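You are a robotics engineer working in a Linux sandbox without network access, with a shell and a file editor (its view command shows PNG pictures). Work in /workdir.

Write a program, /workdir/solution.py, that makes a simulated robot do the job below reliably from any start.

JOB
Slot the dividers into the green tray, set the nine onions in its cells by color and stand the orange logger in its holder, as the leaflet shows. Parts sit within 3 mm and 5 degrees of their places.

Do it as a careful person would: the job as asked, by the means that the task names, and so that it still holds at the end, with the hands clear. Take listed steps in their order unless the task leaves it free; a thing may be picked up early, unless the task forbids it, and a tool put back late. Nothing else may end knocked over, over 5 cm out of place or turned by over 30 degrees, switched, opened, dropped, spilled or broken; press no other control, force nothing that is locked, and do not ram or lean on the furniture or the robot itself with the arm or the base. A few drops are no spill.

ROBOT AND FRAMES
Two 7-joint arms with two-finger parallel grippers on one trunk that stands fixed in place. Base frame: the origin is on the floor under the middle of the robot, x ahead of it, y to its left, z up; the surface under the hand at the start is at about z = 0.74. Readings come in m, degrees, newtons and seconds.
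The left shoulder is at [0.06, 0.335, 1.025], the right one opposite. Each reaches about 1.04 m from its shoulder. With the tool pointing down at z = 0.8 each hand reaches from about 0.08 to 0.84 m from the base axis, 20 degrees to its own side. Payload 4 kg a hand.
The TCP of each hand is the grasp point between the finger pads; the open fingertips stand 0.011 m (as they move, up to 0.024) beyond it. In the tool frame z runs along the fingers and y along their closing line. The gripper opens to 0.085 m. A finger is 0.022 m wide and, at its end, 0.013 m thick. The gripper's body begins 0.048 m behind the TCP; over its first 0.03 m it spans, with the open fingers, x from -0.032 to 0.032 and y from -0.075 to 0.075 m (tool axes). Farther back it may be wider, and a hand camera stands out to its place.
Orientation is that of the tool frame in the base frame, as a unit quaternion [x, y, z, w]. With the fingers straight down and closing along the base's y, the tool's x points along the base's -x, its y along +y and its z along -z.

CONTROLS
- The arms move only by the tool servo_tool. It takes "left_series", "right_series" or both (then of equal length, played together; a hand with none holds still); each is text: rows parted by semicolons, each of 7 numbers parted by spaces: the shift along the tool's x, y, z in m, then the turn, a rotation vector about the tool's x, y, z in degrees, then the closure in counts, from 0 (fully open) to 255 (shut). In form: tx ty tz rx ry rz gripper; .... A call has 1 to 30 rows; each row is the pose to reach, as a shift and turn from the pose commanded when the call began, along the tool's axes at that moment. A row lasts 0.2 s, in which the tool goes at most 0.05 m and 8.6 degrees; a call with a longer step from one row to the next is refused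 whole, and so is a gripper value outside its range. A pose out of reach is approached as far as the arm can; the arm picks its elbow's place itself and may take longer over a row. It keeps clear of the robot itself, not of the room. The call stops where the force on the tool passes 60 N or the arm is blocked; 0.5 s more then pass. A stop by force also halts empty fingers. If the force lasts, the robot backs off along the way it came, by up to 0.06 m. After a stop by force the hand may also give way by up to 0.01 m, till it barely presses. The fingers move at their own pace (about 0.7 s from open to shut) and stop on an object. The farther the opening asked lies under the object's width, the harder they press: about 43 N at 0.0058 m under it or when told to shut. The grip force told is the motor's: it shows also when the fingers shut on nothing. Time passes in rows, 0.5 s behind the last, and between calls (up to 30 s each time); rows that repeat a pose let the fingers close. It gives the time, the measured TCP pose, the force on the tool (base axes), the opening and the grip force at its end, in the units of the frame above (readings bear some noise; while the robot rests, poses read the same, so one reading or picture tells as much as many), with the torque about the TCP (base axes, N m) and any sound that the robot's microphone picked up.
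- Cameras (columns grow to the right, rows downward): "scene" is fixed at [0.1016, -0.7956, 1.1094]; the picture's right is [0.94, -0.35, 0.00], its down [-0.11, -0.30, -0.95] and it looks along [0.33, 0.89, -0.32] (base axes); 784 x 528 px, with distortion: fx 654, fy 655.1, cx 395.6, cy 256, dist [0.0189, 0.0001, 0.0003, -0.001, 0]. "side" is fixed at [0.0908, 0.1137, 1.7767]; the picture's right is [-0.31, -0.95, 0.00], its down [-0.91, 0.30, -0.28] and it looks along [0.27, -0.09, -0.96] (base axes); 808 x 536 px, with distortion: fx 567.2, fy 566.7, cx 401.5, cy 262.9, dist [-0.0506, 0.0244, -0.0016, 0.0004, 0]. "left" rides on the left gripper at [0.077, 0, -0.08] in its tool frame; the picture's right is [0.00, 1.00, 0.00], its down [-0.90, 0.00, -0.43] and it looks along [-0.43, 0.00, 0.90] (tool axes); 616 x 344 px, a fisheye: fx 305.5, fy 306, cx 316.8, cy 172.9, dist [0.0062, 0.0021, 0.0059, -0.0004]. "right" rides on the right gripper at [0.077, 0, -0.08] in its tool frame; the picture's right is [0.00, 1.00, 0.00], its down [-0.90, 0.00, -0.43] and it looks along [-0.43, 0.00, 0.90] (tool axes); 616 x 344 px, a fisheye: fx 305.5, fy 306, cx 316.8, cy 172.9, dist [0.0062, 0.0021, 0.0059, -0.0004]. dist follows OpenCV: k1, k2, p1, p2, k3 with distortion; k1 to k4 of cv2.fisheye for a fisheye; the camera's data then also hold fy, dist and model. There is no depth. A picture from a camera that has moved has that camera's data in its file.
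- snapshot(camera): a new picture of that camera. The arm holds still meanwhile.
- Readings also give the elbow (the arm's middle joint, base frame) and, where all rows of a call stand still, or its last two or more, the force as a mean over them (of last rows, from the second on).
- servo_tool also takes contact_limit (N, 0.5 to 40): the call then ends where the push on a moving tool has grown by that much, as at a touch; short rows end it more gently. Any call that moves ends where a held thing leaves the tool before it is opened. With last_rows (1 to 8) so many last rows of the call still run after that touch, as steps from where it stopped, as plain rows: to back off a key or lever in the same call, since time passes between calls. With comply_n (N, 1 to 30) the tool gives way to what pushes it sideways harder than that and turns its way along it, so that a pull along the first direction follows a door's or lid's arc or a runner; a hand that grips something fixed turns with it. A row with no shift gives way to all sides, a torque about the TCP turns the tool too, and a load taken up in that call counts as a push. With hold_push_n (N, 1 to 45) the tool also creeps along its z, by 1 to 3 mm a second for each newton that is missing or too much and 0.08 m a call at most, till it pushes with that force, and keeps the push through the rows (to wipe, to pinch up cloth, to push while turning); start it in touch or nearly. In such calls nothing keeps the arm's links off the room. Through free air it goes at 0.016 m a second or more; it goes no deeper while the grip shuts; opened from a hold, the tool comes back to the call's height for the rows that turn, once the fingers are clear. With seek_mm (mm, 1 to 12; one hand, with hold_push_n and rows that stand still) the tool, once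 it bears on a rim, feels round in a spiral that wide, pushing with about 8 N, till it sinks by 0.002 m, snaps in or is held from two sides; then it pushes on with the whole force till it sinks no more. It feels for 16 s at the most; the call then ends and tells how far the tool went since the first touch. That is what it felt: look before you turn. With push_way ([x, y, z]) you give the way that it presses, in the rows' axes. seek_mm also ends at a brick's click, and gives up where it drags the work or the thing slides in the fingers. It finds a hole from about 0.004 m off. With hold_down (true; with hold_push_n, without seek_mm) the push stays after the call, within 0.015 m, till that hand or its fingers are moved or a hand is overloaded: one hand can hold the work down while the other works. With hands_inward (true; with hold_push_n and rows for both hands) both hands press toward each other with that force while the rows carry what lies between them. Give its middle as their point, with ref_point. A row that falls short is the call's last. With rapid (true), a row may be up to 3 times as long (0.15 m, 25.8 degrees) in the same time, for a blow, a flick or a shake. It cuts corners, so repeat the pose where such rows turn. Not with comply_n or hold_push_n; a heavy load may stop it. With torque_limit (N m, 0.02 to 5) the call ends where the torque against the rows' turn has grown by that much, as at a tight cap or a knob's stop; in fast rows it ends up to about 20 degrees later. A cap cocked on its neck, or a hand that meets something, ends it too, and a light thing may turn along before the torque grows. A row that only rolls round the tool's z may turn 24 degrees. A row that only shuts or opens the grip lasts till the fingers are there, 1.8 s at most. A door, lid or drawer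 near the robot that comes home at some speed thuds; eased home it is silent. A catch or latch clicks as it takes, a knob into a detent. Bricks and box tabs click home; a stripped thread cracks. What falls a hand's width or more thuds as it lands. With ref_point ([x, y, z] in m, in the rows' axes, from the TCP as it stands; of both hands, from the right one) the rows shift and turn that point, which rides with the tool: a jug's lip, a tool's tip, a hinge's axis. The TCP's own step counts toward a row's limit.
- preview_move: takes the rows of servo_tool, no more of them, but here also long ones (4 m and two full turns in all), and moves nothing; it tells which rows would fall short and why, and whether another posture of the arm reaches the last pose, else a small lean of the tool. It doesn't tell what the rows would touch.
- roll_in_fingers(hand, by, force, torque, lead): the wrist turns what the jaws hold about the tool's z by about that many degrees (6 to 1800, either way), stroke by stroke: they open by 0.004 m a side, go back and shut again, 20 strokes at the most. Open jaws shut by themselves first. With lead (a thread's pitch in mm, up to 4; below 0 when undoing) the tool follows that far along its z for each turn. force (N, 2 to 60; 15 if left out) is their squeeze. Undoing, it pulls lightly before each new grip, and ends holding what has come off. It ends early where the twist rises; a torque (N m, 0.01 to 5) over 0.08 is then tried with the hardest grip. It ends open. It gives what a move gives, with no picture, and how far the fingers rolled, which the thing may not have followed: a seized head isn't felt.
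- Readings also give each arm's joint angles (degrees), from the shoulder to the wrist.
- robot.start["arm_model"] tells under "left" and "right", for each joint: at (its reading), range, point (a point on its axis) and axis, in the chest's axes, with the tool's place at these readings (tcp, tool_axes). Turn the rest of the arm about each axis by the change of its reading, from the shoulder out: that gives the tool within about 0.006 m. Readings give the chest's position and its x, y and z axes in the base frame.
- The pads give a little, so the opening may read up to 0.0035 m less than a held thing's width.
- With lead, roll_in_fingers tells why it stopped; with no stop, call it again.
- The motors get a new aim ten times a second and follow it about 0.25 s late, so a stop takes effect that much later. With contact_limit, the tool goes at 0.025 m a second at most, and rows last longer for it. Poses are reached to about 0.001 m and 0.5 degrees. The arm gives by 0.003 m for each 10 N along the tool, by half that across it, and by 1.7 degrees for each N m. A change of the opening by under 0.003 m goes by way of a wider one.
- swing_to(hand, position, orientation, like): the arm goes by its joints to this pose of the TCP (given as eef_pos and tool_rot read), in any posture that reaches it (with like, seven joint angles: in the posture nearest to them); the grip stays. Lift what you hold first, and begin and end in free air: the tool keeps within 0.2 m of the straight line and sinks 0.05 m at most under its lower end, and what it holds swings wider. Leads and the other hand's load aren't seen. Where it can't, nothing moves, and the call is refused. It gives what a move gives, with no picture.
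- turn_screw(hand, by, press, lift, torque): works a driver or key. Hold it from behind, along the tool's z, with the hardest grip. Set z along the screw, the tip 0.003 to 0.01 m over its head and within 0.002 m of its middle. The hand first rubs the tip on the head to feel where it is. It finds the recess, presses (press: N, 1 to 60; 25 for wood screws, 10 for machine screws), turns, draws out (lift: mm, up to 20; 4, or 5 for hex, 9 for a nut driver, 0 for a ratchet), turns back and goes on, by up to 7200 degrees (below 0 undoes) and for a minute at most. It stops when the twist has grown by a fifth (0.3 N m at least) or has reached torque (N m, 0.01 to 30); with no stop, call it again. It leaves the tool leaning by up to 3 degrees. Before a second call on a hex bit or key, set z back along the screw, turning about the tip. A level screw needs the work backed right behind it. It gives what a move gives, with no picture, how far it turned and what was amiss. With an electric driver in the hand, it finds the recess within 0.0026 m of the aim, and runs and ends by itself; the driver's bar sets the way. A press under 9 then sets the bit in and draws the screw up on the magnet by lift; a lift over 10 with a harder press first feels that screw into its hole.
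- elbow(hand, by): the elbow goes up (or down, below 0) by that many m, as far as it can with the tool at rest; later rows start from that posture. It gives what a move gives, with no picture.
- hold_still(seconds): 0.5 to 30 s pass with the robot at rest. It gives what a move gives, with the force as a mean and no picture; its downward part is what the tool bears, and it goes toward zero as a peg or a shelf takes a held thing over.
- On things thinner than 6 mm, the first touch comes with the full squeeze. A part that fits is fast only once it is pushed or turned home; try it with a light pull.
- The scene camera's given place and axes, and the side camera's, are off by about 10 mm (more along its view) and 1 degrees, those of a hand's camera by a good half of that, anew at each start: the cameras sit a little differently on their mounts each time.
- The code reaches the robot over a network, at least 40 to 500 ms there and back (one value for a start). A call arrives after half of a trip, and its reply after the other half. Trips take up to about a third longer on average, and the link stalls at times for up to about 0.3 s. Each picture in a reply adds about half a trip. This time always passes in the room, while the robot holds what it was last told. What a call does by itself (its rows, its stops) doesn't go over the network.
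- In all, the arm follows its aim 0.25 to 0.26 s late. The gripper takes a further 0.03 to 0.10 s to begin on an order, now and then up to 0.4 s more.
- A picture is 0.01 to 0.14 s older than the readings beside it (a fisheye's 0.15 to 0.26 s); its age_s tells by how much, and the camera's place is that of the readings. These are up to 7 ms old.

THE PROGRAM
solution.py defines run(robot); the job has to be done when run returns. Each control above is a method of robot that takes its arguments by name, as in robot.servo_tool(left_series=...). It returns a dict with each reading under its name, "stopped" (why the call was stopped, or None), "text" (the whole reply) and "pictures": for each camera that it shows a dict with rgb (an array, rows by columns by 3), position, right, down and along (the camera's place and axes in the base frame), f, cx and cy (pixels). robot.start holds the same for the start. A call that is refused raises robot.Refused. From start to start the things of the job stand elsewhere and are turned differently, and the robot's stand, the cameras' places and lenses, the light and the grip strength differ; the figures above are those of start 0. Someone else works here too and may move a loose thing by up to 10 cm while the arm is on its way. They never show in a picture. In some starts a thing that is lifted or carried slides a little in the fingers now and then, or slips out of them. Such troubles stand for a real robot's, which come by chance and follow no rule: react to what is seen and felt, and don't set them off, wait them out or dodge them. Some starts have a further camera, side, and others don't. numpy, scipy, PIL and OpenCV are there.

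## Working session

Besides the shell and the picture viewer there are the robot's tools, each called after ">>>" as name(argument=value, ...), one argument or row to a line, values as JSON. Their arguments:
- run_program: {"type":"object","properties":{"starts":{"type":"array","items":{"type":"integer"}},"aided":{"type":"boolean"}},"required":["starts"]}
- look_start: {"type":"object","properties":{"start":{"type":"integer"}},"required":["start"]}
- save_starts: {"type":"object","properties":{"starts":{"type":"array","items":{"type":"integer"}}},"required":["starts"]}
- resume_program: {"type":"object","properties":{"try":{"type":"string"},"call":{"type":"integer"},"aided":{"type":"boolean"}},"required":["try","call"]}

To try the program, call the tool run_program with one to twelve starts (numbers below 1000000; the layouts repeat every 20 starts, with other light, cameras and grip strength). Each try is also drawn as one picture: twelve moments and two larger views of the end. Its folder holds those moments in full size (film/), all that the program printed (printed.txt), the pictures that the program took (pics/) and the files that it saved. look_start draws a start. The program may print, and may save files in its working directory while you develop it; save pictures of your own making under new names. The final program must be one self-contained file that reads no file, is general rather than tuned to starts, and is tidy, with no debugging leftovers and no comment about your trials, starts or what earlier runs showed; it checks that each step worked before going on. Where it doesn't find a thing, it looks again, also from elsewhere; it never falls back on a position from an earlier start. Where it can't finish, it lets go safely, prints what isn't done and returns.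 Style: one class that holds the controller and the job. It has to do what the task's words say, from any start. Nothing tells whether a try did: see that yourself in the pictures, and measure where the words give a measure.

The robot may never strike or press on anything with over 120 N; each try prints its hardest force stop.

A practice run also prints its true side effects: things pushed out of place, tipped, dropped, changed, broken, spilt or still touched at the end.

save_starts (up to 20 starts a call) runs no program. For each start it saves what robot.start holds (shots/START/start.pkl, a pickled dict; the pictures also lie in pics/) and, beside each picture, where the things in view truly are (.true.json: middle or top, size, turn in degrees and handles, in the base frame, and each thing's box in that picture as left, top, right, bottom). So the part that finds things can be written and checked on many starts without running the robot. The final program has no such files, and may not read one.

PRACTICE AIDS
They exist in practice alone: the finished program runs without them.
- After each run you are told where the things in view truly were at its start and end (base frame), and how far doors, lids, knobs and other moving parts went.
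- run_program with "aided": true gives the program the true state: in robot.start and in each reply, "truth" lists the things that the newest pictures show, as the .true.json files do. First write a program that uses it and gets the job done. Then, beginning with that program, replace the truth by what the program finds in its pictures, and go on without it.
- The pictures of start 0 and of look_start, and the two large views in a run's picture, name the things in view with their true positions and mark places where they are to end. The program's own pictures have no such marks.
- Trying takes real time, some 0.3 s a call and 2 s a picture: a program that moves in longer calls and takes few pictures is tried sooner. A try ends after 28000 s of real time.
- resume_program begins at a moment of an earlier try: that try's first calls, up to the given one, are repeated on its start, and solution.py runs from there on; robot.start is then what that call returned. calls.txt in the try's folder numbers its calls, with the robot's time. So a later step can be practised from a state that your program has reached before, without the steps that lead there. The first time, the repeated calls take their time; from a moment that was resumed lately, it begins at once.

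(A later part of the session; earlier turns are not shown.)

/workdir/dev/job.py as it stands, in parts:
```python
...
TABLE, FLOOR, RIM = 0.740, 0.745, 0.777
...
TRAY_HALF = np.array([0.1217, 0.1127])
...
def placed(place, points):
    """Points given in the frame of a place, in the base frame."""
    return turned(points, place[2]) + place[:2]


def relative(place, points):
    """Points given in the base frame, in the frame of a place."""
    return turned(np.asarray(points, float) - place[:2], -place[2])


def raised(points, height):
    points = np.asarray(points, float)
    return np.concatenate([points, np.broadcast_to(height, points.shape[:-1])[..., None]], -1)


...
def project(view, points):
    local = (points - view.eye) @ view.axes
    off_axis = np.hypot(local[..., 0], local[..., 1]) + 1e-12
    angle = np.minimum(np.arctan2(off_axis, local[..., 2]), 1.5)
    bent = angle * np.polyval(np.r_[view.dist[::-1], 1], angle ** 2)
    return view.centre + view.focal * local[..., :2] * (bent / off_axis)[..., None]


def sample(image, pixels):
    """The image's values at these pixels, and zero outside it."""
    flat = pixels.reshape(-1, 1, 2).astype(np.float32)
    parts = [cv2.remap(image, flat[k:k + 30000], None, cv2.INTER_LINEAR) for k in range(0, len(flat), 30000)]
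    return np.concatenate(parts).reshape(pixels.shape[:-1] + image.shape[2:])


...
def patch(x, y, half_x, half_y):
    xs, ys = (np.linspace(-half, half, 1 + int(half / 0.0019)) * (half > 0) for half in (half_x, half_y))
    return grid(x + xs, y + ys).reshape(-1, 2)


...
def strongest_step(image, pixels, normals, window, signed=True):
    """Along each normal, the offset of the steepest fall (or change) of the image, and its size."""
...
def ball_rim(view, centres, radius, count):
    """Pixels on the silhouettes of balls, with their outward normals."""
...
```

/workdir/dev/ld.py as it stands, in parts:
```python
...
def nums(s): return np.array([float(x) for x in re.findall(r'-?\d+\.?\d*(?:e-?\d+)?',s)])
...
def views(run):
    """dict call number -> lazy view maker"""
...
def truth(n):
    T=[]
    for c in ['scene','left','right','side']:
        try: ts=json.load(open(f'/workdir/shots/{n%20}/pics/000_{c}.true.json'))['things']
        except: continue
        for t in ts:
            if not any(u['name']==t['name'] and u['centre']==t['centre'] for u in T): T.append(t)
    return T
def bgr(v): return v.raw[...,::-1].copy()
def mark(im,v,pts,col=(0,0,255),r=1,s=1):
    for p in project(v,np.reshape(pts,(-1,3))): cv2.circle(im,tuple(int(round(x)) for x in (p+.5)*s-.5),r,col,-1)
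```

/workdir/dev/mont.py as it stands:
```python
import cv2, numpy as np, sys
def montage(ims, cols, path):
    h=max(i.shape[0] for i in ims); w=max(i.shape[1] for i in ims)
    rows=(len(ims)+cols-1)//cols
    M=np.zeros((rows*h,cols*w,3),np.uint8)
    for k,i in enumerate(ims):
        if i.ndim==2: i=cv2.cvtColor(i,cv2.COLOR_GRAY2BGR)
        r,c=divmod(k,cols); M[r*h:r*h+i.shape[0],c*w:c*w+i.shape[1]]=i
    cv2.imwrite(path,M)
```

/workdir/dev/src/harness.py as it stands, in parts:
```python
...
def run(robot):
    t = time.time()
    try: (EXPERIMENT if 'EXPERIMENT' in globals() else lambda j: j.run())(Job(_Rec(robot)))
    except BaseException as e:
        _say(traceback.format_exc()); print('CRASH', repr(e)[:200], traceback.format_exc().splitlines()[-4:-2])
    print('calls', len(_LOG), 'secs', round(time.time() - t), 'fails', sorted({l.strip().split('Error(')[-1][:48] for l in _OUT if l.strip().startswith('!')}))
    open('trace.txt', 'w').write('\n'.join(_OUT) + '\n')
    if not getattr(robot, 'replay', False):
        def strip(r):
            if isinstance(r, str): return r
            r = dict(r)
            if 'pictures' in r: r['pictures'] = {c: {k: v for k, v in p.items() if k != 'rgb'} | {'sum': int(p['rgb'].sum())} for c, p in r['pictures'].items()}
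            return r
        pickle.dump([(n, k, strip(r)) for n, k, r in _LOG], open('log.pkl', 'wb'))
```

>>> run_program(
  starts=[10,11,12,13,14,15,16,17,18,19],
  aided=true,
)

```text
start 10: the program ran to its end; ended at 378 s after 176 calls; force stops 0; side effects: none; picture: runs/009_start10/film.png
truly, at the start (base frame, m): trial tray middle [0.538, 0.129, 0.758], turned -91.0 degrees; white divider middle [0.5, 0.409, 0.766], turned 31.0 degrees; blue divider middle [0.462, 0.47, 0.766], turned 31.0 degrees; white divider middle [0.519, 0.378, 0.766], turned 31.0 degrees; blue divider middle [0.481, 0.439, 0.766], turned 31.0 degrees; humidity logger middle [0.701, 0.46, 0.769], turned 48.0 degrees; small white onion middle [0.473, -0.167, 0.761], turned -101.0 degrees; small brown onion middle [0.607, -0.23, 0.762], turned -72.0 degrees; small red onion middle [0.391, -0.067, 0.761], turned 143.0 degrees; small brown onion middle [0.597, -0.069, 0.762], turned 5.0 degrees; small red onion middle [0.358, -0.329, 0.761], turned 117.0 degrees; small white onion middle [0.633, -0.148, 0.761], turned 92.0 degrees; small red onion middle [0.518, -0.275, 0.761], turned 44.0 degrees; small white onion middle [0.482, -0.066, 0.761], turned 143.0 degrees; small brown onion middle [0.388, -0.151, 0.762], turned 153.0 degrees; wooden comb stand middle [0.491, 0.424, 0.75], turned -59.0 degrees
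truly, at the end (base frame, m): trial tray middle [0.542, 0.124, 0.758], turned -92.0 degrees; white divider middle [0.516, 0.14, 0.761], turned -92.0 degrees; blue divider middle [0.554, 0.179, 0.761], turned -2.0 degrees; white divider middle [0.59, 0.138, 0.761], turned -92.0 degrees; blue divider middle [0.552, 0.099, 0.761], turned -2.0 degrees; humidity logger middle [0.701, 0.46, 0.769], turned 48.0 degrees; small white onion middle [0.628, 0.137, 0.766], turned -93.0 degrees; small brown onion middle [0.607, -0.23, 0.762], turned -72.0 degrees; small red onion middle [0.391, -0.067, 0.761], turned 143.0 degrees; small brown onion middle [0.624, 0.056, 0.767], turned -68.0 degrees; small red onion middle [0.358, -0.329, 0.761], turned 117.0 degrees; small white onion middle [0.633, -0.148, 0.761], turned 92.0 degrees; small red onion middle [0.518, -0.275, 0.761], turned 44.0 degrees; small white onion middle [0.482, -0.066, 0.761], turned 143.0 degrees; small brown onion middle [0.388, -0.151, 0.762], turned 153.0 degrees; brown mailer left front ear middle [0.377, -0.636, 0.741], turned to -0.0 degrees (shut 90.0, open 0.0)
truly, parts that move: brown mailer left front ear turns from 90 (shut) to 0 (open) degrees: -0 at the start, -0 to -0 on the way, -0 at the end
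CRASH RuntimeError('gave up') ['    ~~~~~~~~~~~~^^^^^^^^^^^^^^^^^^^^^^^^^^^^^^^^^^^^^^^^^^^^^^^^^^^^^^^^^^^^^^^^^^^^^^^^^^^^^^^^^^^^^^^^^^^^^^', '  File "solution.py", line 1059, in attempt']
calls 177 secs 517 fails ["'there is no free spot that both moves reach')"]

start 11: the program ran to its end; ended at 652 s after 358 calls; force stops 0; side effects: none; picture: runs/009_start11/film.png
truly, at the start (base frame, m): trial tray middle [0.416, 0.137, 0.758], turned -94.0 degrees; white divider middle [0.425, 0.394, 0.766], turned -20.0 degrees; blue divider middle [0.45, 0.462, 0.766], turned -20.0 degrees; white divider middle [0.412, 0.36, 0.766], turned -20.0 degrees; blue divider middle [0.437, 0.428, 0.766], turned -20.0 degrees; humidity logger middle [0.693, 0.285, 0.769], turned 164.0 degrees; small white onion middle [0.444, -0.246, 0.761], turned -77.0 degrees; small brown onion middle [0.554, -0.245, 0.762], turned -69.0 degrees; small red onion middle [0.351, -0.071, 0.761], turned 149.0 degrees; small brown onion middle [0.527, -0.059, 0.762], turned 31.0 degrees; small red onion middle [0.335, -0.293, 0.761], turned -151.0 degrees; small white onion middle [0.531, -0.138, 0.761], turned 159.0 degrees; small red onion middle [0.5, -0.365, 0.761], turned 81.0 degrees; small white onion middle [0.437, -0.079, 0.761], turned 160.0 degrees; small brown onion middle [0.36, -0.181, 0.762], turned 171.0 degrees; wooden comb stand middle [0.431, 0.411, 0.75], turned -110.0 degrees
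truly, at the end (base frame, m): trial tray middle [0.419, 0.133, 0.758], turned -95.0 degrees; white divider middle [0.394, 0.15, 0.761], turned -95.0 degrees; blue divider middle [0.434, 0.187, 0.761], turned -5.0 degrees; white divider middle [0.468, 0.145, 0.761], turned -95.0 degrees; blue divider middle [0.428, 0.107, 0.761], turned -5.0 degrees; humidity logger middle [0.499, 0.004, 0.774], turned -156.0 degrees; small white onion middle [0.363, 0.233, 0.766], turned -51.0 degrees; small brown onion middle [0.357, 0.153, 0.767], turned -122.0 degrees; small red onion middle [0.351, 0.074, 0.766], turned 147.0 degrees; small brown onion middle [0.437, 0.228, 0.767], turned 45.0 degrees; small red onion middle [0.51, 0.221, 0.766], turned -126.0 degrees; small white onion middle [0.505, 0.141, 0.766], turned 165.0 degrees; small red onion middle [0.43, 0.147, 0.766], turned 118.0 degrees; small white onion middle [0.424, 0.068, 0.766], turned 167.0 degrees; small brown onion middle [0.499, 0.063, 0.767], turned 177.0 degrees; driver module middle [0.364, 0.671, 0.764], turned -90.0 degrees
truly, parts that move: brown mailer left inner wall turns from 90 (shut) to 0 (open) degrees: 0 at the start, 0 to 0 on the way, 0 at the end
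calls 359 secs 899 fails []

start 12: the program ran to its end; ended at 625 s after 352 calls; force stops 0; side effects: none; picture: runs/009_start12/film.png
truly, at the start (base frame, m): trial tray middle [0.45, 0.041, 0.758], turned -88.0 degrees; white divider middle [0.473, 0.293, 0.766], turned 7.0 degrees; blue divider middle [0.464, 0.364, 0.766], turned 7.0 degrees; white divider middle [0.477, 0.257, 0.766], turned 7.0 degrees; blue divider middle [0.469, 0.329, 0.766], turned 7.0 degrees; humidity logger middle [0.651, 0.166, 0.769], turned 119.0 degrees; small white onion middle [0.426, -0.266, 0.761], turned 3.0 degrees; small brown onion middle [0.609, -0.229, 0.762], turned -98.0 degrees; small red onion middle [0.31, -0.156, 0.761], turned -42.0 degrees; small brown onion middle [0.557, -0.148, 0.762], turned -4.0 degrees; small red onion middle [0.495, -0.469, 0.761], turned -75.0 degrees; small white onion middle [0.516, -0.304, 0.761], turned 166.0 degrees; small red onion middle [0.436, -0.353, 0.761], turned -25.0 degrees; small white onion middle [0.404, -0.19, 0.761], turned 151.0 degrees; small brown onion middle [0.348, -0.272, 0.762], turned 65.0 degrees; wooden comb stand middle [0.471, 0.311, 0.75], turned -83.0 degrees
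truly, at the end (base frame, m): trial tray middle [0.454, 0.036, 0.758], turned -88.0 degrees; white divider middle [0.428, 0.051, 0.761], turned -88.0 degrees; blue divider middle [0.463, 0.092, 0.761], turned 2.0 degrees; white divider middle [0.502, 0.054, 0.761], turned -87.0 degrees; blue divider middle [0.466, 0.012, 0.761], turned 2.0 degrees; humidity logger middle [0.549, -0.081, 0.774], turned 130.0 degrees; small white onion middle [0.466, -0.028, 0.766], turned 66.0 degrees; small brown onion middle [0.543, -0.025, 0.767], turned -34.0 degrees; small red onion middle [0.537, 0.135, 0.766], turned -39.0 degrees; small brown onion middle [0.392, 0.05, 0.767], turned -11.0 degrees; small red onion middle [0.465, 0.052, 0.766], turned -12.0 degrees; small white onion middle [0.539, 0.056, 0.766], turned -150.0 degrees; small red onion middle [0.396, -0.03, 0.766], turned 19.0 degrees; small white onion middle [0.388, 0.129, 0.766], turned 174.0 degrees; small brown onion middle [0.46, 0.132, 0.767], turned 98.0 degrees; driver module middle [0.364, 0.571, 0.764], turned -90.0 degrees
truly, parts that move: brown mailer left inner wall turns from 90 (shut) to 0 (open) degrees: 0 at the start, 0 to 0 on the way, 0 at the end
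calls 353 secs 859 fails []

start 13: the program ran to its end; ended at 744 s after 362 calls; force stops 0; side effects: none; picture: runs/009_start13/film.png
truly, at the start (base frame, m): trial tray middle [0.461, 0.096, 0.758], turned -94.0 degrees; white divider middle [0.53, 0.356, 0.766], turned 3.0 degrees; blue divider middle [0.526, 0.427, 0.766], turned 3.0 degrees; white divider middle [0.532, 0.32, 0.766], turned 3.0 degrees; blue divider middle [0.528, 0.391, 0.766], turned 3.0 degrees; humidity logger middle [0.77, 0.325, 0.769], turned -180.0 degrees; small white onion middle [0.405, -0.192, 0.761], turned 68.0 degrees; small brown onion middle [0.521, -0.279, 0.762], turned -108.0 degrees; small red onion middle [0.325, -0.146, 0.761], turned 150.0 degrees; small brown onion middle [0.558, -0.124, 0.762], turned -4.0 degrees; small red onion middle [0.31, -0.311, 0.761], turned 99.0 degrees; small white onion middle [0.534, -0.205, 0.761], turned -108.0 degrees; small red onion middle [0.412, -0.273, 0.761], turned -169.0 degrees; small white onion middle [0.409, -0.099, 0.761], turned 132.0 degrees; small brown onion middle [0.324, -0.231, 0.762], turned 64.0 degrees; wooden comb stand middle [0.529, 0.374, 0.75], turned -87.0 degrees
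truly, at the end (base frame, m): trial tray middle [0.465, 0.092, 0.758], turned -94.0 degrees; white divider middle [0.441, 0.11, 0.761], turned -94.0 degrees; blue divider middle [0.48, 0.147, 0.761], turned -4.0 degrees; white divider middle [0.514, 0.105, 0.761], turned -94.0 degrees; blue divider middle [0.474, 0.068, 0.761], turned -4.0 degrees; humidity logger middle [0.546, -0.036, 0.774], turned -49.0 degrees; small white onion middle [0.47, 0.027, 0.766], turned 66.0 degrees; small brown onion middle [0.544, 0.021, 0.767], turned -101.0 degrees; small red onion middle [0.397, 0.033, 0.766], turned 156.0 degrees; small brown onion middle [0.481, 0.188, 0.767], turned 130.0 degrees; small red onion middle [0.557, 0.182, 0.766], turned -154.0 degrees; small white onion middle [0.55, 0.101, 0.766], turned -140.0 degrees; small red onion middle [0.477, 0.108, 0.766], turned -142.0 degrees; small white onion middle [0.41, 0.193, 0.766], turned 139.0 degrees; small brown onion middle [0.404, 0.113, 0.767], turned 81.0 degrees; driver module middle [0.364, 0.621, 0.764], turned -90.0 degrees
truly, parts that move: brown mailer left inner wall turns from 90 (shut) to 0 (open) degrees: 0 at the start, 0 to 0 on the way, 0 at the end
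calls 363 secs 926 fails []

start 14: the program ran to its end; ended at 777 s after 391 calls; force stops 0; side effects: none; picture: runs/009_start14/film.png
truly, at the start (base frame, m): trial tray middle [0.41, 0.088, 0.758], turned 79.0 degrees; white divider middle [0.42, 0.369, 0.766], turned -21.0 degrees; blue divider middle [0.446, 0.436, 0.766], turned -21.0 degrees; white divider middle [0.407, 0.336, 0.766], turned -21.0 degrees; blue divider middle [0.433, 0.403, 0.766], turned -21.0 degrees; humidity logger middle [0.627, 0.257, 0.769], turned 131.0 degrees; small white onion middle [0.414, -0.192, 0.761], turned -98.0 degrees; small brown onion middle [0.476, -0.302, 0.762], turned -70.0 degrees; small red onion middle [0.32, -0.117, 0.761], turned 132.0 degrees; small brown onion middle [0.525, -0.123, 0.762], turned 12.0 degrees; small red onion middle [0.358, -0.285, 0.761], turned 60.0 degrees; small white onion middle [0.501, -0.203, 0.761], turned 162.0 degrees; small red onion middle [0.337, -0.399, 0.761], turned -125.0 degrees; small white onion middle [0.438, -0.119, 0.761], turned 137.0 degrees; small brown onion middle [0.341, -0.204, 0.762], turned -80.0 degrees; leaflet middle [0.67, -0.02, 0.873], turned -90.0 degrees
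truly, at the end (base frame, m): trial tray middle [0.412, 0.084, 0.758], turned 79.0 degrees; white divider middle [0.434, 0.063, 0.761], turned -101.0 degrees; blue divider middle [0.391, 0.031, 0.761], turned -11.0 degrees; white divider middle [0.362, 0.077, 0.761], turned -101.0 degrees; blue divider middle [0.405, 0.109, 0.761], turned -11.0 degrees; humidity logger middle [0.346, 0.219, 0.774], turned 40.0 degrees; small white onion middle [0.457, -0.023, 0.766], turned -87.0 degrees; small brown onion middle [0.385, -0.009, 0.767], turned -30.0 degrees; small red onion middle [0.311, 0.005, 0.766], turned 122.0 degrees; small brown onion middle [0.339, 0.161, 0.767], turned 139.0 degrees; small red onion middle [0.486, 0.135, 0.766], turned 179.0 degrees; small white onion middle [0.326, 0.083, 0.766], turned 43.0 degrees; small red onion middle [0.395, 0.071, 0.766], turned -81.0 degrees; small white onion middle [0.415, 0.149, 0.766], turned 137.0 degrees; small brown onion middle [0.471, 0.055, 0.767], turned -69.0 degrees; driver module middle [0.364, 0.621, 0.764], turned -90.0 degrees
truly, parts that move: brown mailer left inner wall turns from 90 (shut) to 0 (open) degrees: 0 at the start, 0 to 0 on the way, 0 at the end
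calls 392 secs 1025 fails ["'the blue divider slipped out of the fingers')"]

start 15: the program ran to its end; ended at 878 s after 393 calls; force stops 0; side effects: none; picture: runs/009_start15/film.png
truly, at the start (base frame, m): trial tray middle [0.442, 0.135, 0.758], turned 171.0 degrees; white divider middle [0.454, 0.39, 0.766], turned -3.0 degrees; blue divider middle [0.458, 0.461, 0.766], turned -3.0 degrees; white divider middle [0.452, 0.354, 0.766], turned -3.0 degrees; blue divider middle [0.456, 0.426, 0.766], turned -3.0 degrees; humidity logger middle [0.677, 0.467, 0.769], turned -82.0 degrees; small white onion middle [0.451, -0.164, 0.761], turned -7.0 degrees; small brown onion middle [0.524, -0.277, 0.762], turned -104.0 degrees; small red onion middle [0.356, -0.081, 0.761], turned 11.0 degrees; small brown onion middle [0.61, -0.06, 0.762], turned 7.0 degrees; small red onion middle [0.485, -0.373, 0.761], turned -10.0 degrees; small white onion middle [0.541, -0.145, 0.761], turned 25.0 degrees; small red onion middle [0.437, -0.295, 0.761], turned -42.0 degrees; small white onion middle [0.461, -0.048, 0.761], turned 86.0 degrees; small brown onion middle [0.295, -0.202, 0.762], turned -139.0 degrees; wooden comb stand middle [0.455, 0.408, 0.75], turned -93.0 degrees
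truly, at the end (base frame, m): trial tray middle [0.446, 0.134, 0.758], turned 171.0 degrees; white divider middle [0.466, 0.157, 0.761], turned -9.0 degrees; blue divider middle [0.499, 0.114, 0.761], turned -99.0 degrees; white divider middle [0.454, 0.084, 0.761], turned -9.0 degrees; blue divider middle [0.42, 0.127, 0.761], turned -99.0 degrees; humidity logger middle [0.677, 0.467, 0.769], turned -82.0 degrees; small white onion middle [0.551, 0.18, 0.766], turned -15.0 degrees; small brown onion middle [0.368, 0.061, 0.767], turned -74.0 degrees; small red onion middle [0.528, 0.036, 0.766], turned 11.0 degrees; small brown onion middle [0.539, 0.11, 0.767], turned -3.0 degrees; small red onion middle [0.46, 0.121, 0.766], turned 40.0 degrees; small white onion middle [0.449, 0.048, 0.766], turned 46.0 degrees; small red onion middle [0.393, 0.206, 0.766], turned -13.0 degrees; small white onion middle [0.382, 0.133, 0.766], turned 86.0 degrees; small brown onion middle [0.472, 0.194, 0.767], turned -127.0 degrees; brown mailer left inner wall middle [0.413, -0.556, 0.741], turned to 0.0 degrees (shut 90.0, open 0.0)
truly, parts that move: brown mailer left inner wall turns from 90 (shut) to 0 (open) degrees: 0 at the start, 0 to 0 on the way, 0 at the end
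CRASH RuntimeError('gave up') ['    ~~~~~~~~~~~~^^^^^^^^^^^^^^^^^^^', '  File "solution.py", line 1059, in attempt']
calls 394 secs 1041 fails ["'the logger was not found')"]

start 16: the program ran to its end; ended at 805 s after 357 calls; force stops 0; side effects: none; picture: runs/009_start16/film.png
truly, at the start (base frame, m): trial tray middle [0.504, 0.124, 0.758], turned -1.0 degrees; white divider middle [0.452, 0.355, 0.766], turned -13.0 degrees; blue divider middle [0.468, 0.425, 0.766], turned -13.0 degrees; white divider middle [0.444, 0.32, 0.766], turned -13.0 degrees; blue divider middle [0.46, 0.39, 0.766], turned -13.0 degrees; humidity logger middle [0.598, 0.311, 0.769], turned -174.0 degrees; small white onion middle [0.461, -0.154, 0.761], turned -177.0 degrees; small brown onion middle [0.528, -0.319, 0.762], turned -88.0 degrees; small red onion middle [0.36, -0.053, 0.761], turned 141.0 degrees; small brown onion middle [0.565, -0.118, 0.762], turned 4.0 degrees; small red onion middle [0.336, -0.285, 0.761], turned 92.0 degrees; small white onion middle [0.539, -0.197, 0.761], turned -124.0 degrees; small red onion middle [0.449, -0.31, 0.761], turned 51.0 degrees; small white onion middle [0.529, -0.051, 0.761], turned 1.0 degrees; small brown onion middle [0.36, -0.202, 0.762], turned 50.0 degrees; wooden comb stand middle [0.456, 0.373, 0.75], turned -103.0 degrees
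truly, at the end (base frame, m): trial tray middle [0.509, 0.121, 0.758], turned -1.0 degrees; white divider middle [0.493, 0.095, 0.761], turned -1.0 degrees; blue divider middle [0.453, 0.132, 0.761], turned -91.0 degrees; white divider middle [0.494, 0.169, 0.761], turned -1.0 degrees; blue divider middle [0.533, 0.131, 0.761], turned -91.0 degrees; humidity logger middle [0.632, 0.209, 0.774], turned 136.0 degrees; small white onion middle [0.494, 0.206, 0.766], turned -176.0 degrees; small brown onion middle [0.413, 0.133, 0.767], turned -39.0 degrees; small red onion middle [0.493, 0.132, 0.766], turned 149.0 degrees; small brown onion middle [0.492, 0.058, 0.767], turned 32.0 degrees; small red onion middle [0.572, 0.057, 0.766], turned 130.0 degrees; small white onion middle [0.412, 0.06, 0.766], turned -95.0 degrees; small red onion middle [0.415, 0.207, 0.766], turned 99.0 degrees; small white onion middle [0.572, 0.131, 0.766], turned -9.0 degrees; small brown onion middle [0.572, 0.206, 0.767], turned 61.0 degrees; driver module middle [0.364, 0.621, 0.764], turned -90.0 degrees
truly, parts that move: brown mailer left inner wall turns from 90 (shut) to 0 (open) degrees: 0 at the start, 0 to 0 on the way, 0 at the end
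calls 358 secs 978 fails []

start 17: the program ran to its end; ended at 692 s after 355 calls; force stops 0; side effects: none; picture: runs/009_start17/film.png
truly, at the start (base frame, m): trial tray middle [0.45, 0.075, 0.758], turned -91.0 degrees; white divider middle [0.484, 0.305, 0.766], turned 6.0 degrees; blue divider middle [0.476, 0.376, 0.766], turned 6.0 degrees; white divider middle [0.488, 0.269, 0.766], turned 6.0 degrees; blue divider middle [0.48, 0.34, 0.766], turned 6.0 degrees; humidity logger middle [0.627, 0.196, 0.769], turned -143.0 degrees; small white onion middle [0.474, -0.236, 0.761], turned -122.0 degrees; small brown onion middle [0.564, -0.295, 0.762], turned -104.0 degrees; small red onion middle [0.383, -0.118, 0.761], turned 157.0 degrees; small brown onion middle [0.589, -0.116, 0.762], turned -13.0 degrees; small red onion middle [0.367, -0.298, 0.761], turned -99.0 degrees; small white onion middle [0.642, -0.21, 0.761], turned 172.0 degrees; small red onion middle [0.447, -0.374, 0.761], turned -83.0 degrees; small white onion middle [0.509, -0.112, 0.761], turned 157.0 degrees; small brown onion middle [0.381, -0.208, 0.762], turned -55.0 degrees; leaflet middle [0.765, 0.09, 0.873], turned -91.0 degrees
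truly, at the end (base frame, m): trial tray middle [0.451, 0.071, 0.758], turned -91.0 degrees; white divider middle [0.425, 0.087, 0.761], turned -91.0 degrees; blue divider middle [0.463, 0.126, 0.761], turned -1.0 degrees; white divider middle [0.5, 0.086, 0.761], turned -91.0 degrees; blue divider middle [0.462, 0.046, 0.761], turned -1.0 degrees; humidity logger middle [0.538, -0.053, 0.774], turned 177.0 degrees; small white onion middle [0.536, 0.084, 0.766], turned -93.0 degrees; small brown onion middle [0.465, 0.167, 0.767], turned -64.0 degrees; small red onion middle [0.536, 0.164, 0.766], turned 170.0 degrees; small brown onion middle [0.389, 0.088, 0.767], turned -124.0 degrees; small red onion middle [0.386, 0.008, 0.766], turned -69.0 degrees; small white onion middle [0.46, 0.007, 0.766], turned -68.0 degrees; small red onion middle [0.463, 0.087, 0.766], turned -33.0 degrees; small white onion middle [0.391, 0.168, 0.766], turned 167.0 degrees; small brown onion middle [0.535, 0.005, 0.767], turned -35.0 degrees; driver module middle [0.414, 0.621, 0.764], turned -90.0 degrees
truly, parts that move: brown mailer left inner wall turns from 90 (shut) to 0 (open) degrees: 0 at the start, 0 to 0 on the way, 0 at the end
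calls 356 secs 909 fails []

start 18: the program ran to its end; ended at 759 s after 376 calls; force stops 0; side effects: none; picture: runs/009_start18/film.png
truly, at the start (base frame, m): trial tray middle [0.418, 0.05, 0.758], turned 172.0 degrees; white divider middle [0.377, 0.281, 0.766], turned 19.0 degrees; blue divider middle [0.354, 0.349, 0.766], turned 19.0 degrees; white divider middle [0.388, 0.247, 0.766], turned 19.0 degrees; blue divider middle [0.365, 0.315, 0.766], turned 19.0 degrees; humidity logger middle [0.543, 0.287, 0.769], turned -103.0 degrees; small white onion middle [0.37, -0.278, 0.761], turned -120.0 degrees; small brown onion middle [0.594, -0.314, 0.762], turned -76.0 degrees; small red onion middle [0.287, -0.193, 0.761], turned 139.0 degrees; small brown onion middle [0.544, -0.167, 0.762], turned -12.0 degrees; small red onion middle [0.259, -0.397, 0.761], turned 161.0 degrees; small white onion middle [0.517, -0.268, 0.761], turned 143.0 degrees; small red onion middle [0.39, -0.358, 0.761], turned 163.0 degrees; small white onion middle [0.41, -0.156, 0.761], turned 157.0 degrees; small brown onion middle [0.279, -0.278, 0.762], turned -122.0 degrees; leaflet middle [0.708, 0.17, 0.873], turned -85.0 degrees
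truly, at the end (base frame, m): trial tray middle [0.421, 0.046, 0.758], turned 172.0 degrees; white divider middle [0.44, 0.07, 0.761], turned -8.0 degrees; blue divider middle [0.475, 0.027, 0.761], turned -98.0 degrees; white divider middle [0.43, -0.004, 0.761], turned -8.0 degrees; blue divider middle [0.395, 0.039, 0.761], turned -98.0 degrees; humidity logger middle [0.287, -0.026, 0.774], turned 156.0 degrees; small white onion middle [0.425, -0.04, 0.766], turned -88.0 degrees; small brown onion middle [0.346, -0.028, 0.767], turned -35.0 degrees; small red onion middle [0.504, -0.051, 0.766], turned 153.0 degrees; small brown onion middle [0.446, 0.108, 0.767], turned 9.0 degrees; small red onion middle [0.364, 0.117, 0.766], turned -138.0 degrees; small white onion middle [0.355, 0.043, 0.766], turned 173.0 degrees; small red onion middle [0.434, 0.033, 0.766], turned -157.0 degrees; small white onion middle [0.525, 0.095, 0.766], turned 168.0 degrees; small brown onion middle [0.515, 0.022, 0.767], turned -109.0 degrees; driver module middle [0.314, 0.571, 0.764], turned -90.0 degrees
truly, parts that move: brown mailer left inner wall turns from 90 (shut) to 0 (open) degrees: 0 at the start, 0 to 0 on the way, 0 at the end
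calls 377 secs 972 fails []

start 19: the program ran to its end; ended at 827 s after 356 calls; force stops 0; side effects: none; picture: runs/009_start19/film.png
truly, at the start (base frame, m): trial tray middle [0.521, 0.002, 0.758], turned -94.0 degrees; white divider middle [0.472, 0.227, 0.766], turned -6.0 degrees; blue divider middle [0.479, 0.299, 0.766], turned -6.0 degrees; white divider middle [0.468, 0.192, 0.766], turned -6.0 degrees; blue divider middle [0.476, 0.263, 0.766], turned -6.0 degrees; humidity logger middle [0.638, 0.265, 0.769], turned 74.0 degrees; small white onion middle [0.499, -0.368, 0.761], turned 19.0 degrees; small brown onion middle [0.615, -0.416, 0.762], turned -109.0 degrees; small red onion middle [0.38, -0.21, 0.761], turned 22.0 degrees; small brown onion middle [0.581, -0.212, 0.762], turned 22.0 degrees; small red onion middle [0.393, -0.47, 0.761], turned 41.0 degrees; small white onion middle [0.65, -0.304, 0.761], turned 162.0 degrees; small red onion middle [0.548, -0.502, 0.761], turned 120.0 degrees; small white onion middle [0.459, -0.216, 0.761], turned 133.0 degrees; small brown onion middle [0.391, -0.321, 0.762], turned 47.0 degrees; wooden comb stand middle [0.474, 0.245, 0.75], turned -96.0 degrees
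truly, at the end (base frame, m): trial tray middle [0.524, -0.003, 0.758], turned -94.0 degrees; white divider middle [0.499, 0.014, 0.761], turned -94.0 degrees; blue divider middle [0.538, 0.051, 0.761], turned -4.0 degrees; white divider middle [0.573, 0.009, 0.761], turned -94.0 degrees; blue divider middle [0.533, -0.029, 0.761], turned -4.0 degrees; humidity logger middle [0.605, -0.131, 0.774], turned 44.0 degrees; small white onion middle [0.467, 0.097, 0.766], turned 56.0 degrees; small brown onion middle [0.606, -0.073, 0.767], turned -61.0 degrees; small red onion middle [0.615, 0.087, 0.766], turned 38.0 degrees; small brown onion middle [0.542, 0.091, 0.767], turned 109.0 degrees; small red onion middle [0.537, 0.013, 0.766], turned 100.0 degrees; small white onion middle [0.531, -0.067, 0.766], turned -81.0 degrees; small red onion middle [0.456, -0.064, 0.766], turned 178.0 degrees; small white onion middle [0.611, 0.006, 0.766], turned 151.0 degrees; small brown onion middle [0.462, 0.018, 0.767], turned 85.0 degrees; driver module middle [0.414, 0.567, 0.764], turned -90.0 degrees
truly, parts that move: brown mailer left inner wall turns from 90 (shut) to 0 (open) degrees: 0 at the start, 0 to 0 on the way, 0 at the end
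calls 357 secs 1022 fails []
```

```bash
cd /workdir/dev; ls ../runs/009_start14; grep -n -B8 -A22 '! grasp' ../runs/009_start14/trace.txt | cut -c1-230; python3 - <<'EOF'
import pickle
L=pickle.load(open('/workdir/runs/009_start14/log.pkl','rb'))
for i,(n,k,r) in enumerate(L):
    if r.get('stopped') and 'left the tool' in r['stopped']: print(i,r['text'][:900]); print(k)
print(L[5][2].keys()); print(L[5][2]['truth'][:2])
EOF
```

```text
calls.txt
film
film.png
pics
printed.txt
solution.py
trace.txt
153-  > grasp(left, [  0.4458   0.4363   0.784  159.       0.    ], blue divider, [0.4458 0.4363 0.75  ], 0.004, 0.02, [[-0.1085, 0, 0.02, 0.02], [0.1085, 0, 0.02, 0.02]])
154-    #103 l t213 [0.477, 0.4235, 0.9105] F [-0.04, -0.12, -0.09] M [-0.01, 0.04, -0.03] gap 0.0196 J [-32  28 -27 101  15  55  20] 
155-    #104 l t215 [0.4435, 0.4359, 0.8776] F [-0.4, 0.5, -0.1] M [0.05, 0.05, 0.04] gap 0.0196 J [-35  27 -26 109  16  47  21] 
156-    #105 l t217 [0.4443, 0.4359, 0.824] F [-0.6, -1.0, -0.3] M [0.02, 0.01, 0.02] gap 0.0196 J [-33  33 -24 113  21  38  16] 
157-    #106 l t220 [0.4447, 0.4371, 0.7838] F [0.3, -1.3, 0.3] M [0.0, -0.04, -0.04] gap 0.0196 J [-30  38 -21 114  24  32  14] 
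158-    #107 l t222 [0.4448, 0.4371, 0.784] F [-0.19, -0.47, 0.18] M [-0.04, 0.01, -0.01] gap 0.0038 J [-30  38 -21 114  24  32  14] 
159-    #108 snap left
160-    #109 l t225 [0.4451, 0.4355, 0.8134] F [0.7, 0.2, 0.4] M [-0.02, 0.01, -0.02] gap 0.0003 J [-32  34 -23 113  22  37  16] STOP row 7 (left hand): the held thing left the tool; the commanded p
161:  ! grasp RuntimeError('the blue divider slipped out of the fingers')
162-! fit_divider RuntimeError('the blue divider slipped out of the fingers')
163-#110 l t226 [0.4451, 0.4354, 0.8133] F [0.01, -0.05, 0.04] M [0.01, 0.0, 0.01] gap 0.0118 J [-32  34 -23 113  22  37  16] 
164-#111 l t228 [0.4449, 0.4358, 0.8796] F [-0.4, -0.1, 0.0] M [-0.01, -0.03, -0.02] gap 0.0118 J [-35  27 -27 109  16  48  20] 
165-> fit_divider(blue, [-0.04  0.   90.  ])
166-  #112 l t230 [0.4448, 0.4357, 0.8793] F [-0.15, 0.03, 0.08] M [-0.03, 0.01, 0.0] gap 0.0845 J [-35  27 -27 109  16  48  20] 
167-  > find_divider(left, blue)
168-    #113 l t232 [0.4456, 0.3792, 0.9102] F [0.1, -0.3, -0.4] M [-0.02, -0.01, 0.01] gap 0.0845 J [-29  23 -29 108  14  52  14] 
169-    #114 snap left
170-    = search_rack([view]) -> [  0.428   0.386 -21.   ]
171-    #115 l t236 [0.4819, 0.4232, 0.91] F [-0.3, 1.2, -0.4] M [-0.03, 0.01, -0.02] gap 0.0845 J [-31  28 -27 100  15  55  20] 
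172-    #116 snap left
173-    = measure_divider(view, [  0.4474   0.4364 159.    ], blue, 0.782) -> [  0.4473   0.4356 158.3125]
174-  < find_divider [  0.4473   0.4356 158.3125]
175-  > grasp(left, [  0.4473   0.4356   0.784  158.3125   0.    ], blue divider, [0.4473 0.4356 0.75  ], 0.004, 0.02, [[-0.1085, 0, 0.02, 0.02], [0.1085, 0, 0.02, 0.02]])
176-    #117 l t238 [0.4819, 0.4231, 0.9101] F [0.1, -0.01, -0.08] M [0.0, 0.01, 0.02] gap 0.0197 J [-31  28 -27 100  15  55  19] 
177-    #118 l t240 [0.4472, 0.4362, 0.8788] F [0.2, 0.7, -0.9] M [0.01, 0.0, -0.01] gap 0.0197 J [-34  28 -26 109  16  48  22] 
178-    #119 l t242 [0.4489, 0.4359, 0.8246] F [-0.7, 0.2, 0.1] M [0.01, 0.01, 0.03] gap 0.0197 J [-32  34 -24 112  21  39  17] 
179-    #120 l t245 [0.4473, 0.435, 0.7841] F [0.5, 0.0, -0.4] M [0.03, -0.02, 0.0] gap 0.0197 J [-30  38 -21 114  24  32  15] 
180-    #121 l t246 [0.4474, 0.4353, 0.784] F [-0.02, 0.45, 0.33] M [0.05, 0.0, 0.06] gap 0.004 J [-30  38 -20 114  24  32  15] 
181-    #122 snap left
182-    #123 l t249 [0.4482, 0.4347, 0.814] F [-1.0, -0.2, 0.3] M [-0.02, -0.02, -0.01] gap 0.004 J [-32  34 -23 112  22  37  17] 
183-    #124 l t251 [0.4464, 0.436, 0.8817] F [-0.3, -0.1, 0.6] M [0.0, 0.03, 0.01] gap 0.004 J [-35  27 -27 108  16  48  22] Traceback (most recent call last):
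  File "<stdin>", line 2, in <module>
FileNotFoundError: [Errno 2] No such file or directory: '/workdir/runs/009_start14/log.pkl'
```

```bash
cd /workdir/dev; sed -i "s/if not getattr(robot, 'replay', False):/if 'REPLAY' not in globals():/" src/harness.py; ls ../runs/009_start14/pics | head -20 | tr '\n' ' '; cat > t11.py <<'EOF'
from ld import *
import sys
def triples(run):
    o,get=views(run); L=open('/workdir/runs/'+run+'/trace.txt').read().splitlines(); out=[]; cur=None
    for i,l in enumerate(L):
        m=re.search(r'> grasp\((\w+), \[.*?\], ([\w ]+),',l)
        if m: cur=[m[2],[]]; out.append(cur)
        m=re.search(r'#(\d+) snap',l)
        if m and cur: cur[1].append(int(m[1]))
        if '> release' in l or '! grasp' in l: cur=None
    return out,o,get
if __name__=='__main__':
    T,o,get=triples('009_start14'); print(T)
    montage([bgr(get(n))[100:,158:466] for k in (0,2,5,-1) for n in T[k][1][:3]],3,'../view/a.png')
EOF
python3 t11.py
```

```text
000_left.json 000_left.png 000_right.json 000_right.png 000_scene.json 000_scene.png 000_side.json 000_side.png 007_right.json 007_right.png 009_right.json 009_right.png 012_right.json 012_right.png 017_left.json 017_left.png 020_left.json 020_left.png 022_left.json 022_left.png [['white divider', [36, 40, 44]], ['white divider', [60, 64, 68]], ['blue divider', [84, 88, 92]], ['blue divider', [108]], ['blue divider', [122, 126, 130]], ['brown onion', [157, 164]], ['brown onion', [176, 180, 184]], ['white onion', [200, 204, 208]], ['red onion', [222, 226, 230]], ['white onion', [244, 248, 252]], ['red onion', [266, 270, 274]], ['brown onion', [288, 292, 296]], ['red onion', [310, 314, 318]], ['brown onion', [332, 336, 340]], ['white onion', [354, 358, 362]], ['logger', [377, 381, 385]]]
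```

View /workdir/view/a.png

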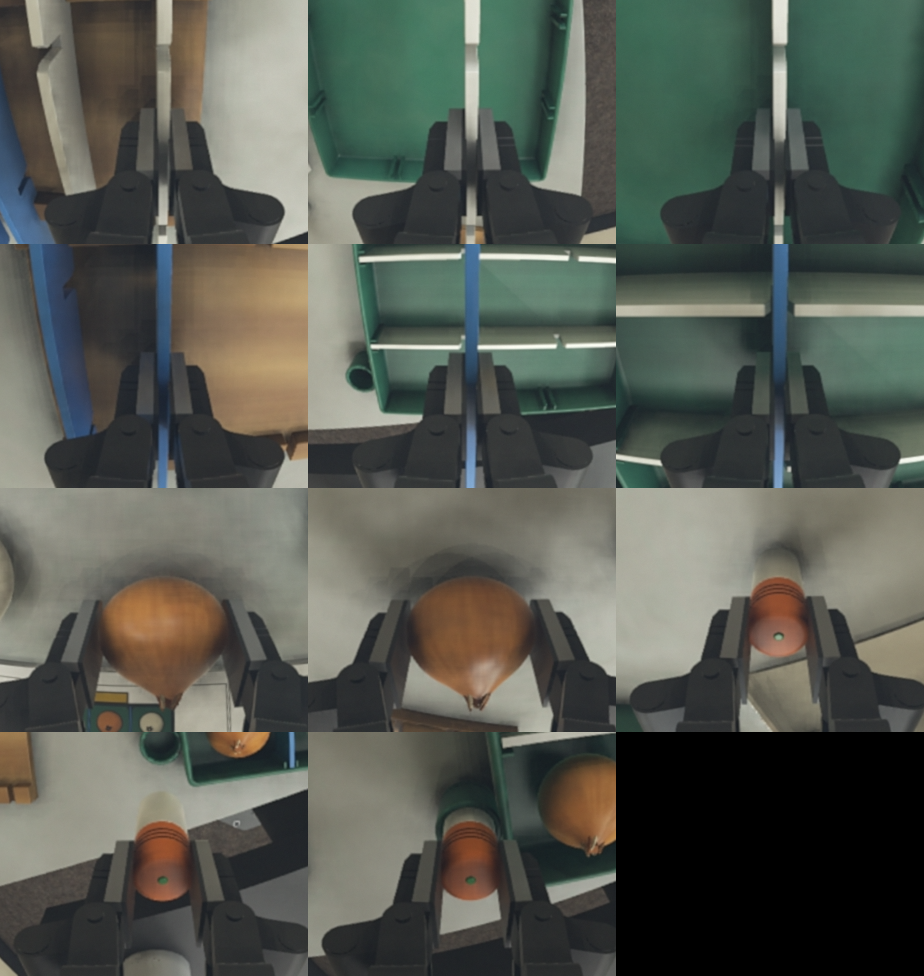

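```bash
cd /workdir/dev; cat > t12.py <<'EOF'
from t11 import *
def prof(v,name):
    cx=int(v.centre[0]); 
    return v.rgb[100:340,cx+3-5:cx+3+6].mean(1)
def feat(v,name):
    F=v.frame@M0.T
    if 'onion' in name:
        c=v.tcp+F[:,2]*.014; px,nm=ball_rim(v,c,.0235,72); up=nm[:,1]<-.75
        o,sz=strongest_step(v.rgb,px[up],nm[up],22,False); return np.median(o)/305*np.linalg.norm(c-v.eye)*1e3
    if name=='logger':
        g=cv2.GaussianBlur(v.rgb[...,1]/(v.rgb[...,0]+.05),(0,0),2); p=project(v,v.tcp+F[:,2]*.009).astype(int)
        w=g[p[1]-15:p[1]+16,p[0]-8:p[0]+9]; return (np.unravel_index(w.argmax(),w.shape)[0]-15)*.4
    if 'white' in name:
        xs=np.arange(.02,.06,.0002); P=project(v,v.tcp+xs[:,None]*F[:,0]+F[:,2]*.002); s=gaussian_filter1d(sample(v.light,P),2,order=1); return (xs[s.argmax()]-.044)*1e3
    return np.nan
for run in sys.argv[1:]:
    T,o,get=triples(run); s=''
    for name,ns in T:
        if 'blue' in name: continue
        f=np.array([feat(get(n),name) for n in ns]); s+=' %s:%.0f%s'%(name[0]+name.split()[-1][0],f[0],''.join('%+.1f'%x for x in f[1:]-f[0]))
    print(run[-2:],s)
EOF
python3 t12.py $(cd ../runs; ls -d 009*)
```

```text
10  wd:-1+0.6+0.4 wd:-1+0.4+0.2 bo:0+3.0+0.2 wo:-1+0.4+0.3
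11  wd:0+0.2+0.2 wd:0+0.0-0.2 bo:-1+1.3+0.0 wo:-3+1.3+0.0 ro:-1+0.6+0.3 wo:-1+1.2+0.0 ro:-0+0.2-0.0 bo:0+0.1+0.1 ro:-0-0.5-0.1 bo:-2+0.5+0.0 wo:-1+0.8+0.0 ll:1+0.0+0.0
12  wd:0+0.4+0.2 wd:-0+0.4+0.2 bo:-1+0.1-0.1 wo:-3+0.8-0.1 ro:0+1.3-0.7 wo:-1+0.4-0.0 ro:-1+1.5+0.4 bo:1+0.1+0.0 ro:-1-0.1+0.1 bo:-1+0.4+0.0 wo:-1+0.3-0.0 ll:-0+0.0+0.0
13  wd:-1+0.0-0.2 wd:-1+0.4+0.2 bo:-2+1.2-0.1 wo:-2+1.2-0.0 ro:-1+1.3+1.1 wo:0-0.1+0.1 ro:-2+1.4-0.3 bo:-2+0.6+0.1 ro:-2-0.5+0.3 bo:1+0.0+0.1 wo:-1+0.4+0.4 ll:2+0.0-0.4
14  wd:-0+0.2+0.0 wd:1+0.4+0.4 bo:-3+0.5 bo:-2-0.0+0.3 wo:1+0.3+0.1 ro:-1+2.4+0.6 wo:-2+1.0+1.1 ro:-2+1.1-1.6 bo:-0+0.1+0.3 ro:-0+2.0-0.2 bo:0+0.2-0.0 wo:-2+3.7-0.0 ll:-0+0.0+0.0
15  wd:-1+0.0+0.0 wd:-2+0.0+0.0 bo:-2+0.0+0.6 wo:0+0.2+0.0 ro:1+1.2+0.1 wo:0-0.1+0.1 ro:-1+1.4+0.0 bo:1+1.8+0.2 ro:1+0.1-0.3 bo:-1+0.8+0.9 wo:1+0.1+0.3
16  wd:-1-0.2-0.2 wd:-0+0.0+0.0 bo:-1+0.8+1.5 wo:-2+0.1-0.0 ro:-0-0.0-0.1 wo:-1+1.4+0.1 ro:1+0.8-0.2 bo:-0-0.0+0.1 ro:1+0.3-0.1 bo:-0+0.9+1.1 wo:-3+0.4+0.5 ll:-0+0.0+0.0
17  wd:-0+0.0+0.0 wd:-0+0.4+0.4 bo:-0+0.3+0.1 wo:-3+1.3-0.0 ro:-0-0.1-0.5 wo:-2+0.8+0.1 ro:-1+0.4+0.1 bo:-1+0.3+0.0 ro:-1-0.1-0.1 bo:-2+0.4-0.0 wo:-2+0.6+0.4 ll:-2+0.0+0.0
18  wd:-0+0.0-0.2 wd:-1-0.2-0.2 bo:1-0.2+0.1 wo:-3+1.4+1.0 ro:-2+2.1+0.8 wo:-4+0.7+0.2 ro:-3+2.6+0.3 bo:-0+0.6+0.2 ro:-4+11.0 ro:3-4.3-4.4 bo:-1+1.5+1.4 wo:-3+2.0+0.1 ll:1+0.0+0.0
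19  wd:-1+0.4+0.2 wd:-0+1.2+1.2 bo:-2+0.1+0.0 wo:-1+1.2+0.4 ro:-1+0.5+0.6 wo:0+0.5+0.1 ro:1+1.1+0.2 bo:0+1.5-0.3 ro:-1-0.1+0.2 bo:2+0.0+0.1 wo:0+0.3+0.0 ll:0+0.0+0.0
```

```bash
cd /workdir/dev; cat > t13.py <<'EOF'
from t11 import *
T,o,get=triples('009_start18'); ims=[bgr(get(n))[130:,178:446] for k in (10,11) for n in T[k][1][:3]]
T,o,get=triples('009_start14'); ims+=[bgr(get(n))[130:,178:446] for k in (14,) for n in T[k][1][:3]]
montage(ims,4,'../view/a.png')
EOF
python3 t13.py; grep -v '^ *#' ../runs/009_start10/trace.txt | tail -12 | cut -c1-200; grep search_leaflet ../runs/009_start1[05]/trace.txt | cut -c1-150
```

```text
    try: (EXPERIMENT if 'EXPERIMENT' in globals() else lambda j: j.run())(Job(_Rec(robot)))
         ~~~~~~~~~~~~~~~~~~~~~~~~~~~~~~~~~~~~~~~~~~~~~~~~~~~~~~~~~~~~~~~~^^^^^^^^^^^^^^^^^^
  File "solution.py", line 1087, in EXPERIMENT
    j.run()
    ~~~~~^^
  File "solution.py", line 1069, in run
    self.attempt(self.set_onion, colour, [np.array(cell) for other, cell in CELLS[index:] if other == colour])
    ~~~~~~~~~~~~^^^^^^^^^^^^^^^^^^^^^^^^^^^^^^^^^^^^^^^^^^^^^^^^^^^^^^^^^^^^^^^^^^^^^^^^^^^^^^^^^^^^^^^^^^^^^^
  File "solution.py", line 1059, in attempt
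    raise RuntimeError('gave up')
RuntimeError: gave up

../runs/009_start10/trace.txt:= search_leaflet([view, view, view, view, view, view, view, view]) -> [  0.704  -0.002 -79.   ]
../runs/009_start15/trace.txt:= search_leaflet([view, view, view, view, view, view, view, view]) -> [  0.664   0.17  -94.   ]
```

View /workdir/view/a.png

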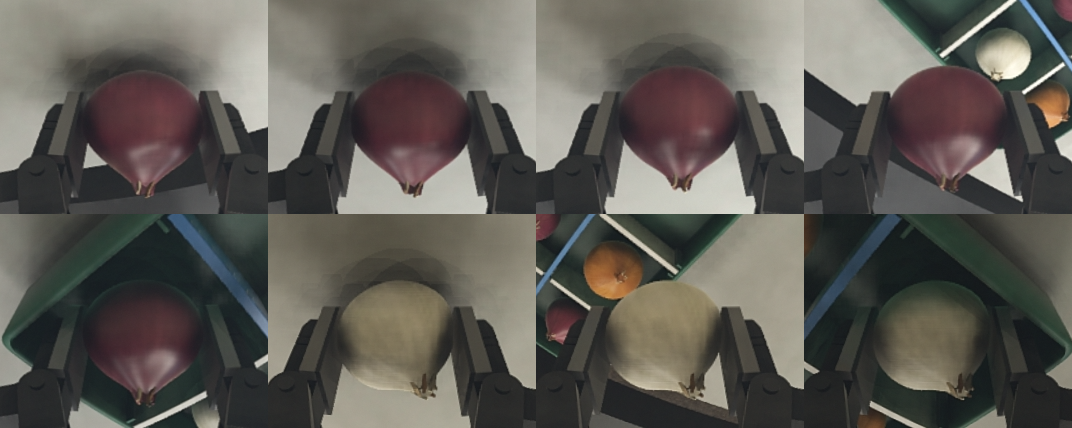

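```bash
cd /workdir/dev; cat > t14.py <<'EOF'
from ld import *
for d in sorted(glob.glob('/workdir/runs/00[89]_*')):
    n=int(d.split('start')[1]); L=open(d+'/trace.txt').read()
    lf=nums(re.search(r'search_leaflet.*-> (.*)',L)[1]); t=[t for t in truth(n) if t['name']=='leaflet' and abs(t['centre'][1])<.4]
    tr=[t for t in truth(n) if t['name']=='trial tray'][0]; tt=np.r_[placed(np.r_[tr['centre'][:2],tr['yaw']],[-.016,.0115]),tr['yaw']]
    corners=placed(tt,TRAY_HALF*[[1,1],[1,-1],[-1,1],[-1,-1]])
    if t:
        t=t[0]; lt=np.r_[placed(np.r_[t['centre'][:2],t['yaw']],[0,-.096]),t['yaw']]
        print(n,lf,'true',lt,'err',relative(lt,lf[:2])*1e3,'tray gap',relative(lt,corners)[:,1].max().round(3), t.get('size'),'choose',L.count('> choose_onion'))
    else: print(n,lf,'none',relative(lf,corners)[:,1].max().round(3),'choose',L.count('> choose_onion'))
o,get=views('009_start10'); ns=list(o); ims=[]
for n in (ns[2],ns[5],ns[-1],ns[7]):
    v=get(n); im=bgr(v); lf=np.array([0.704,-0.002,-79]); mark(im,v,raised(placed(lf,patch(0,0,.21,0)),TABLE)); ims.append(im)
montage(ims,2,'../view/a.png')
EOF
python3 t14.py
```

```text
3 [  0.604   0.122 -85.   ] true [  0.6227   0.1293 -83.    ] err [  4.9653 -19.4658] tray gap -0.118 [0.42, 0.193, 0.265] choose 9
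5 [   0.62     0.262 -100.   ] none -0.098 choose 10
6 [  0.652   0.238 -88.   ] none -0.163 choose 0
7 [  0.716  -0.01  -94.   ] none -0.05 choose 9
8 [  0.628  -0.03  -91.   ] true [  0.6395  -0.022  -96.    ] err [  9.1955 -10.6229] tray gap -0.087 [0.42, 0.193, 0.265] choose 9
9 [  0.648   0.11  -94.   ] true [  0.668    0.1177 -91.    ] err [  8.0236 -19.8776] tray gap -0.107 [0.42, 0.193, 0.265] choose 0
10 [  0.704  -0.002 -79.   ] none 0.012 choose 6
11 [   0.64     0.042 -106.   ] none -0.098 choose 9
12 [  0.684   0.022 -94.   ] none -0.1 choose 9
13 [  0.608   0.062 -97.   ] none -0.02 choose 9
14 [  0.556  -0.022 -94.   ] true [  0.574  -0.02  -90.   ] err [  2. -18.] tray gap -0.044 [0.42, 0.193, 0.265] choose 10
15 [  0.664   0.17  -94.   ] none -0.073 choose 9
16 [  0.684   0.166 -91.   ] none -0.074 choose 9
17 [  0.644   0.086 -94.   ] true [  0.669    0.0917 -91.    ] err [  6.1111 -24.9118] tray gap -0.094 [0.42, 0.193, 0.265] choose 9
18 [  0.588   0.15  -88.   ] true [  0.6124   0.1616 -85.    ] err [  9.4652 -25.2865] tray gap -0.046 [0.42, 0.193, 0.265] choose 10
19 [   0.688   -0.018 -103.   ] none -0.028 choose 9
```

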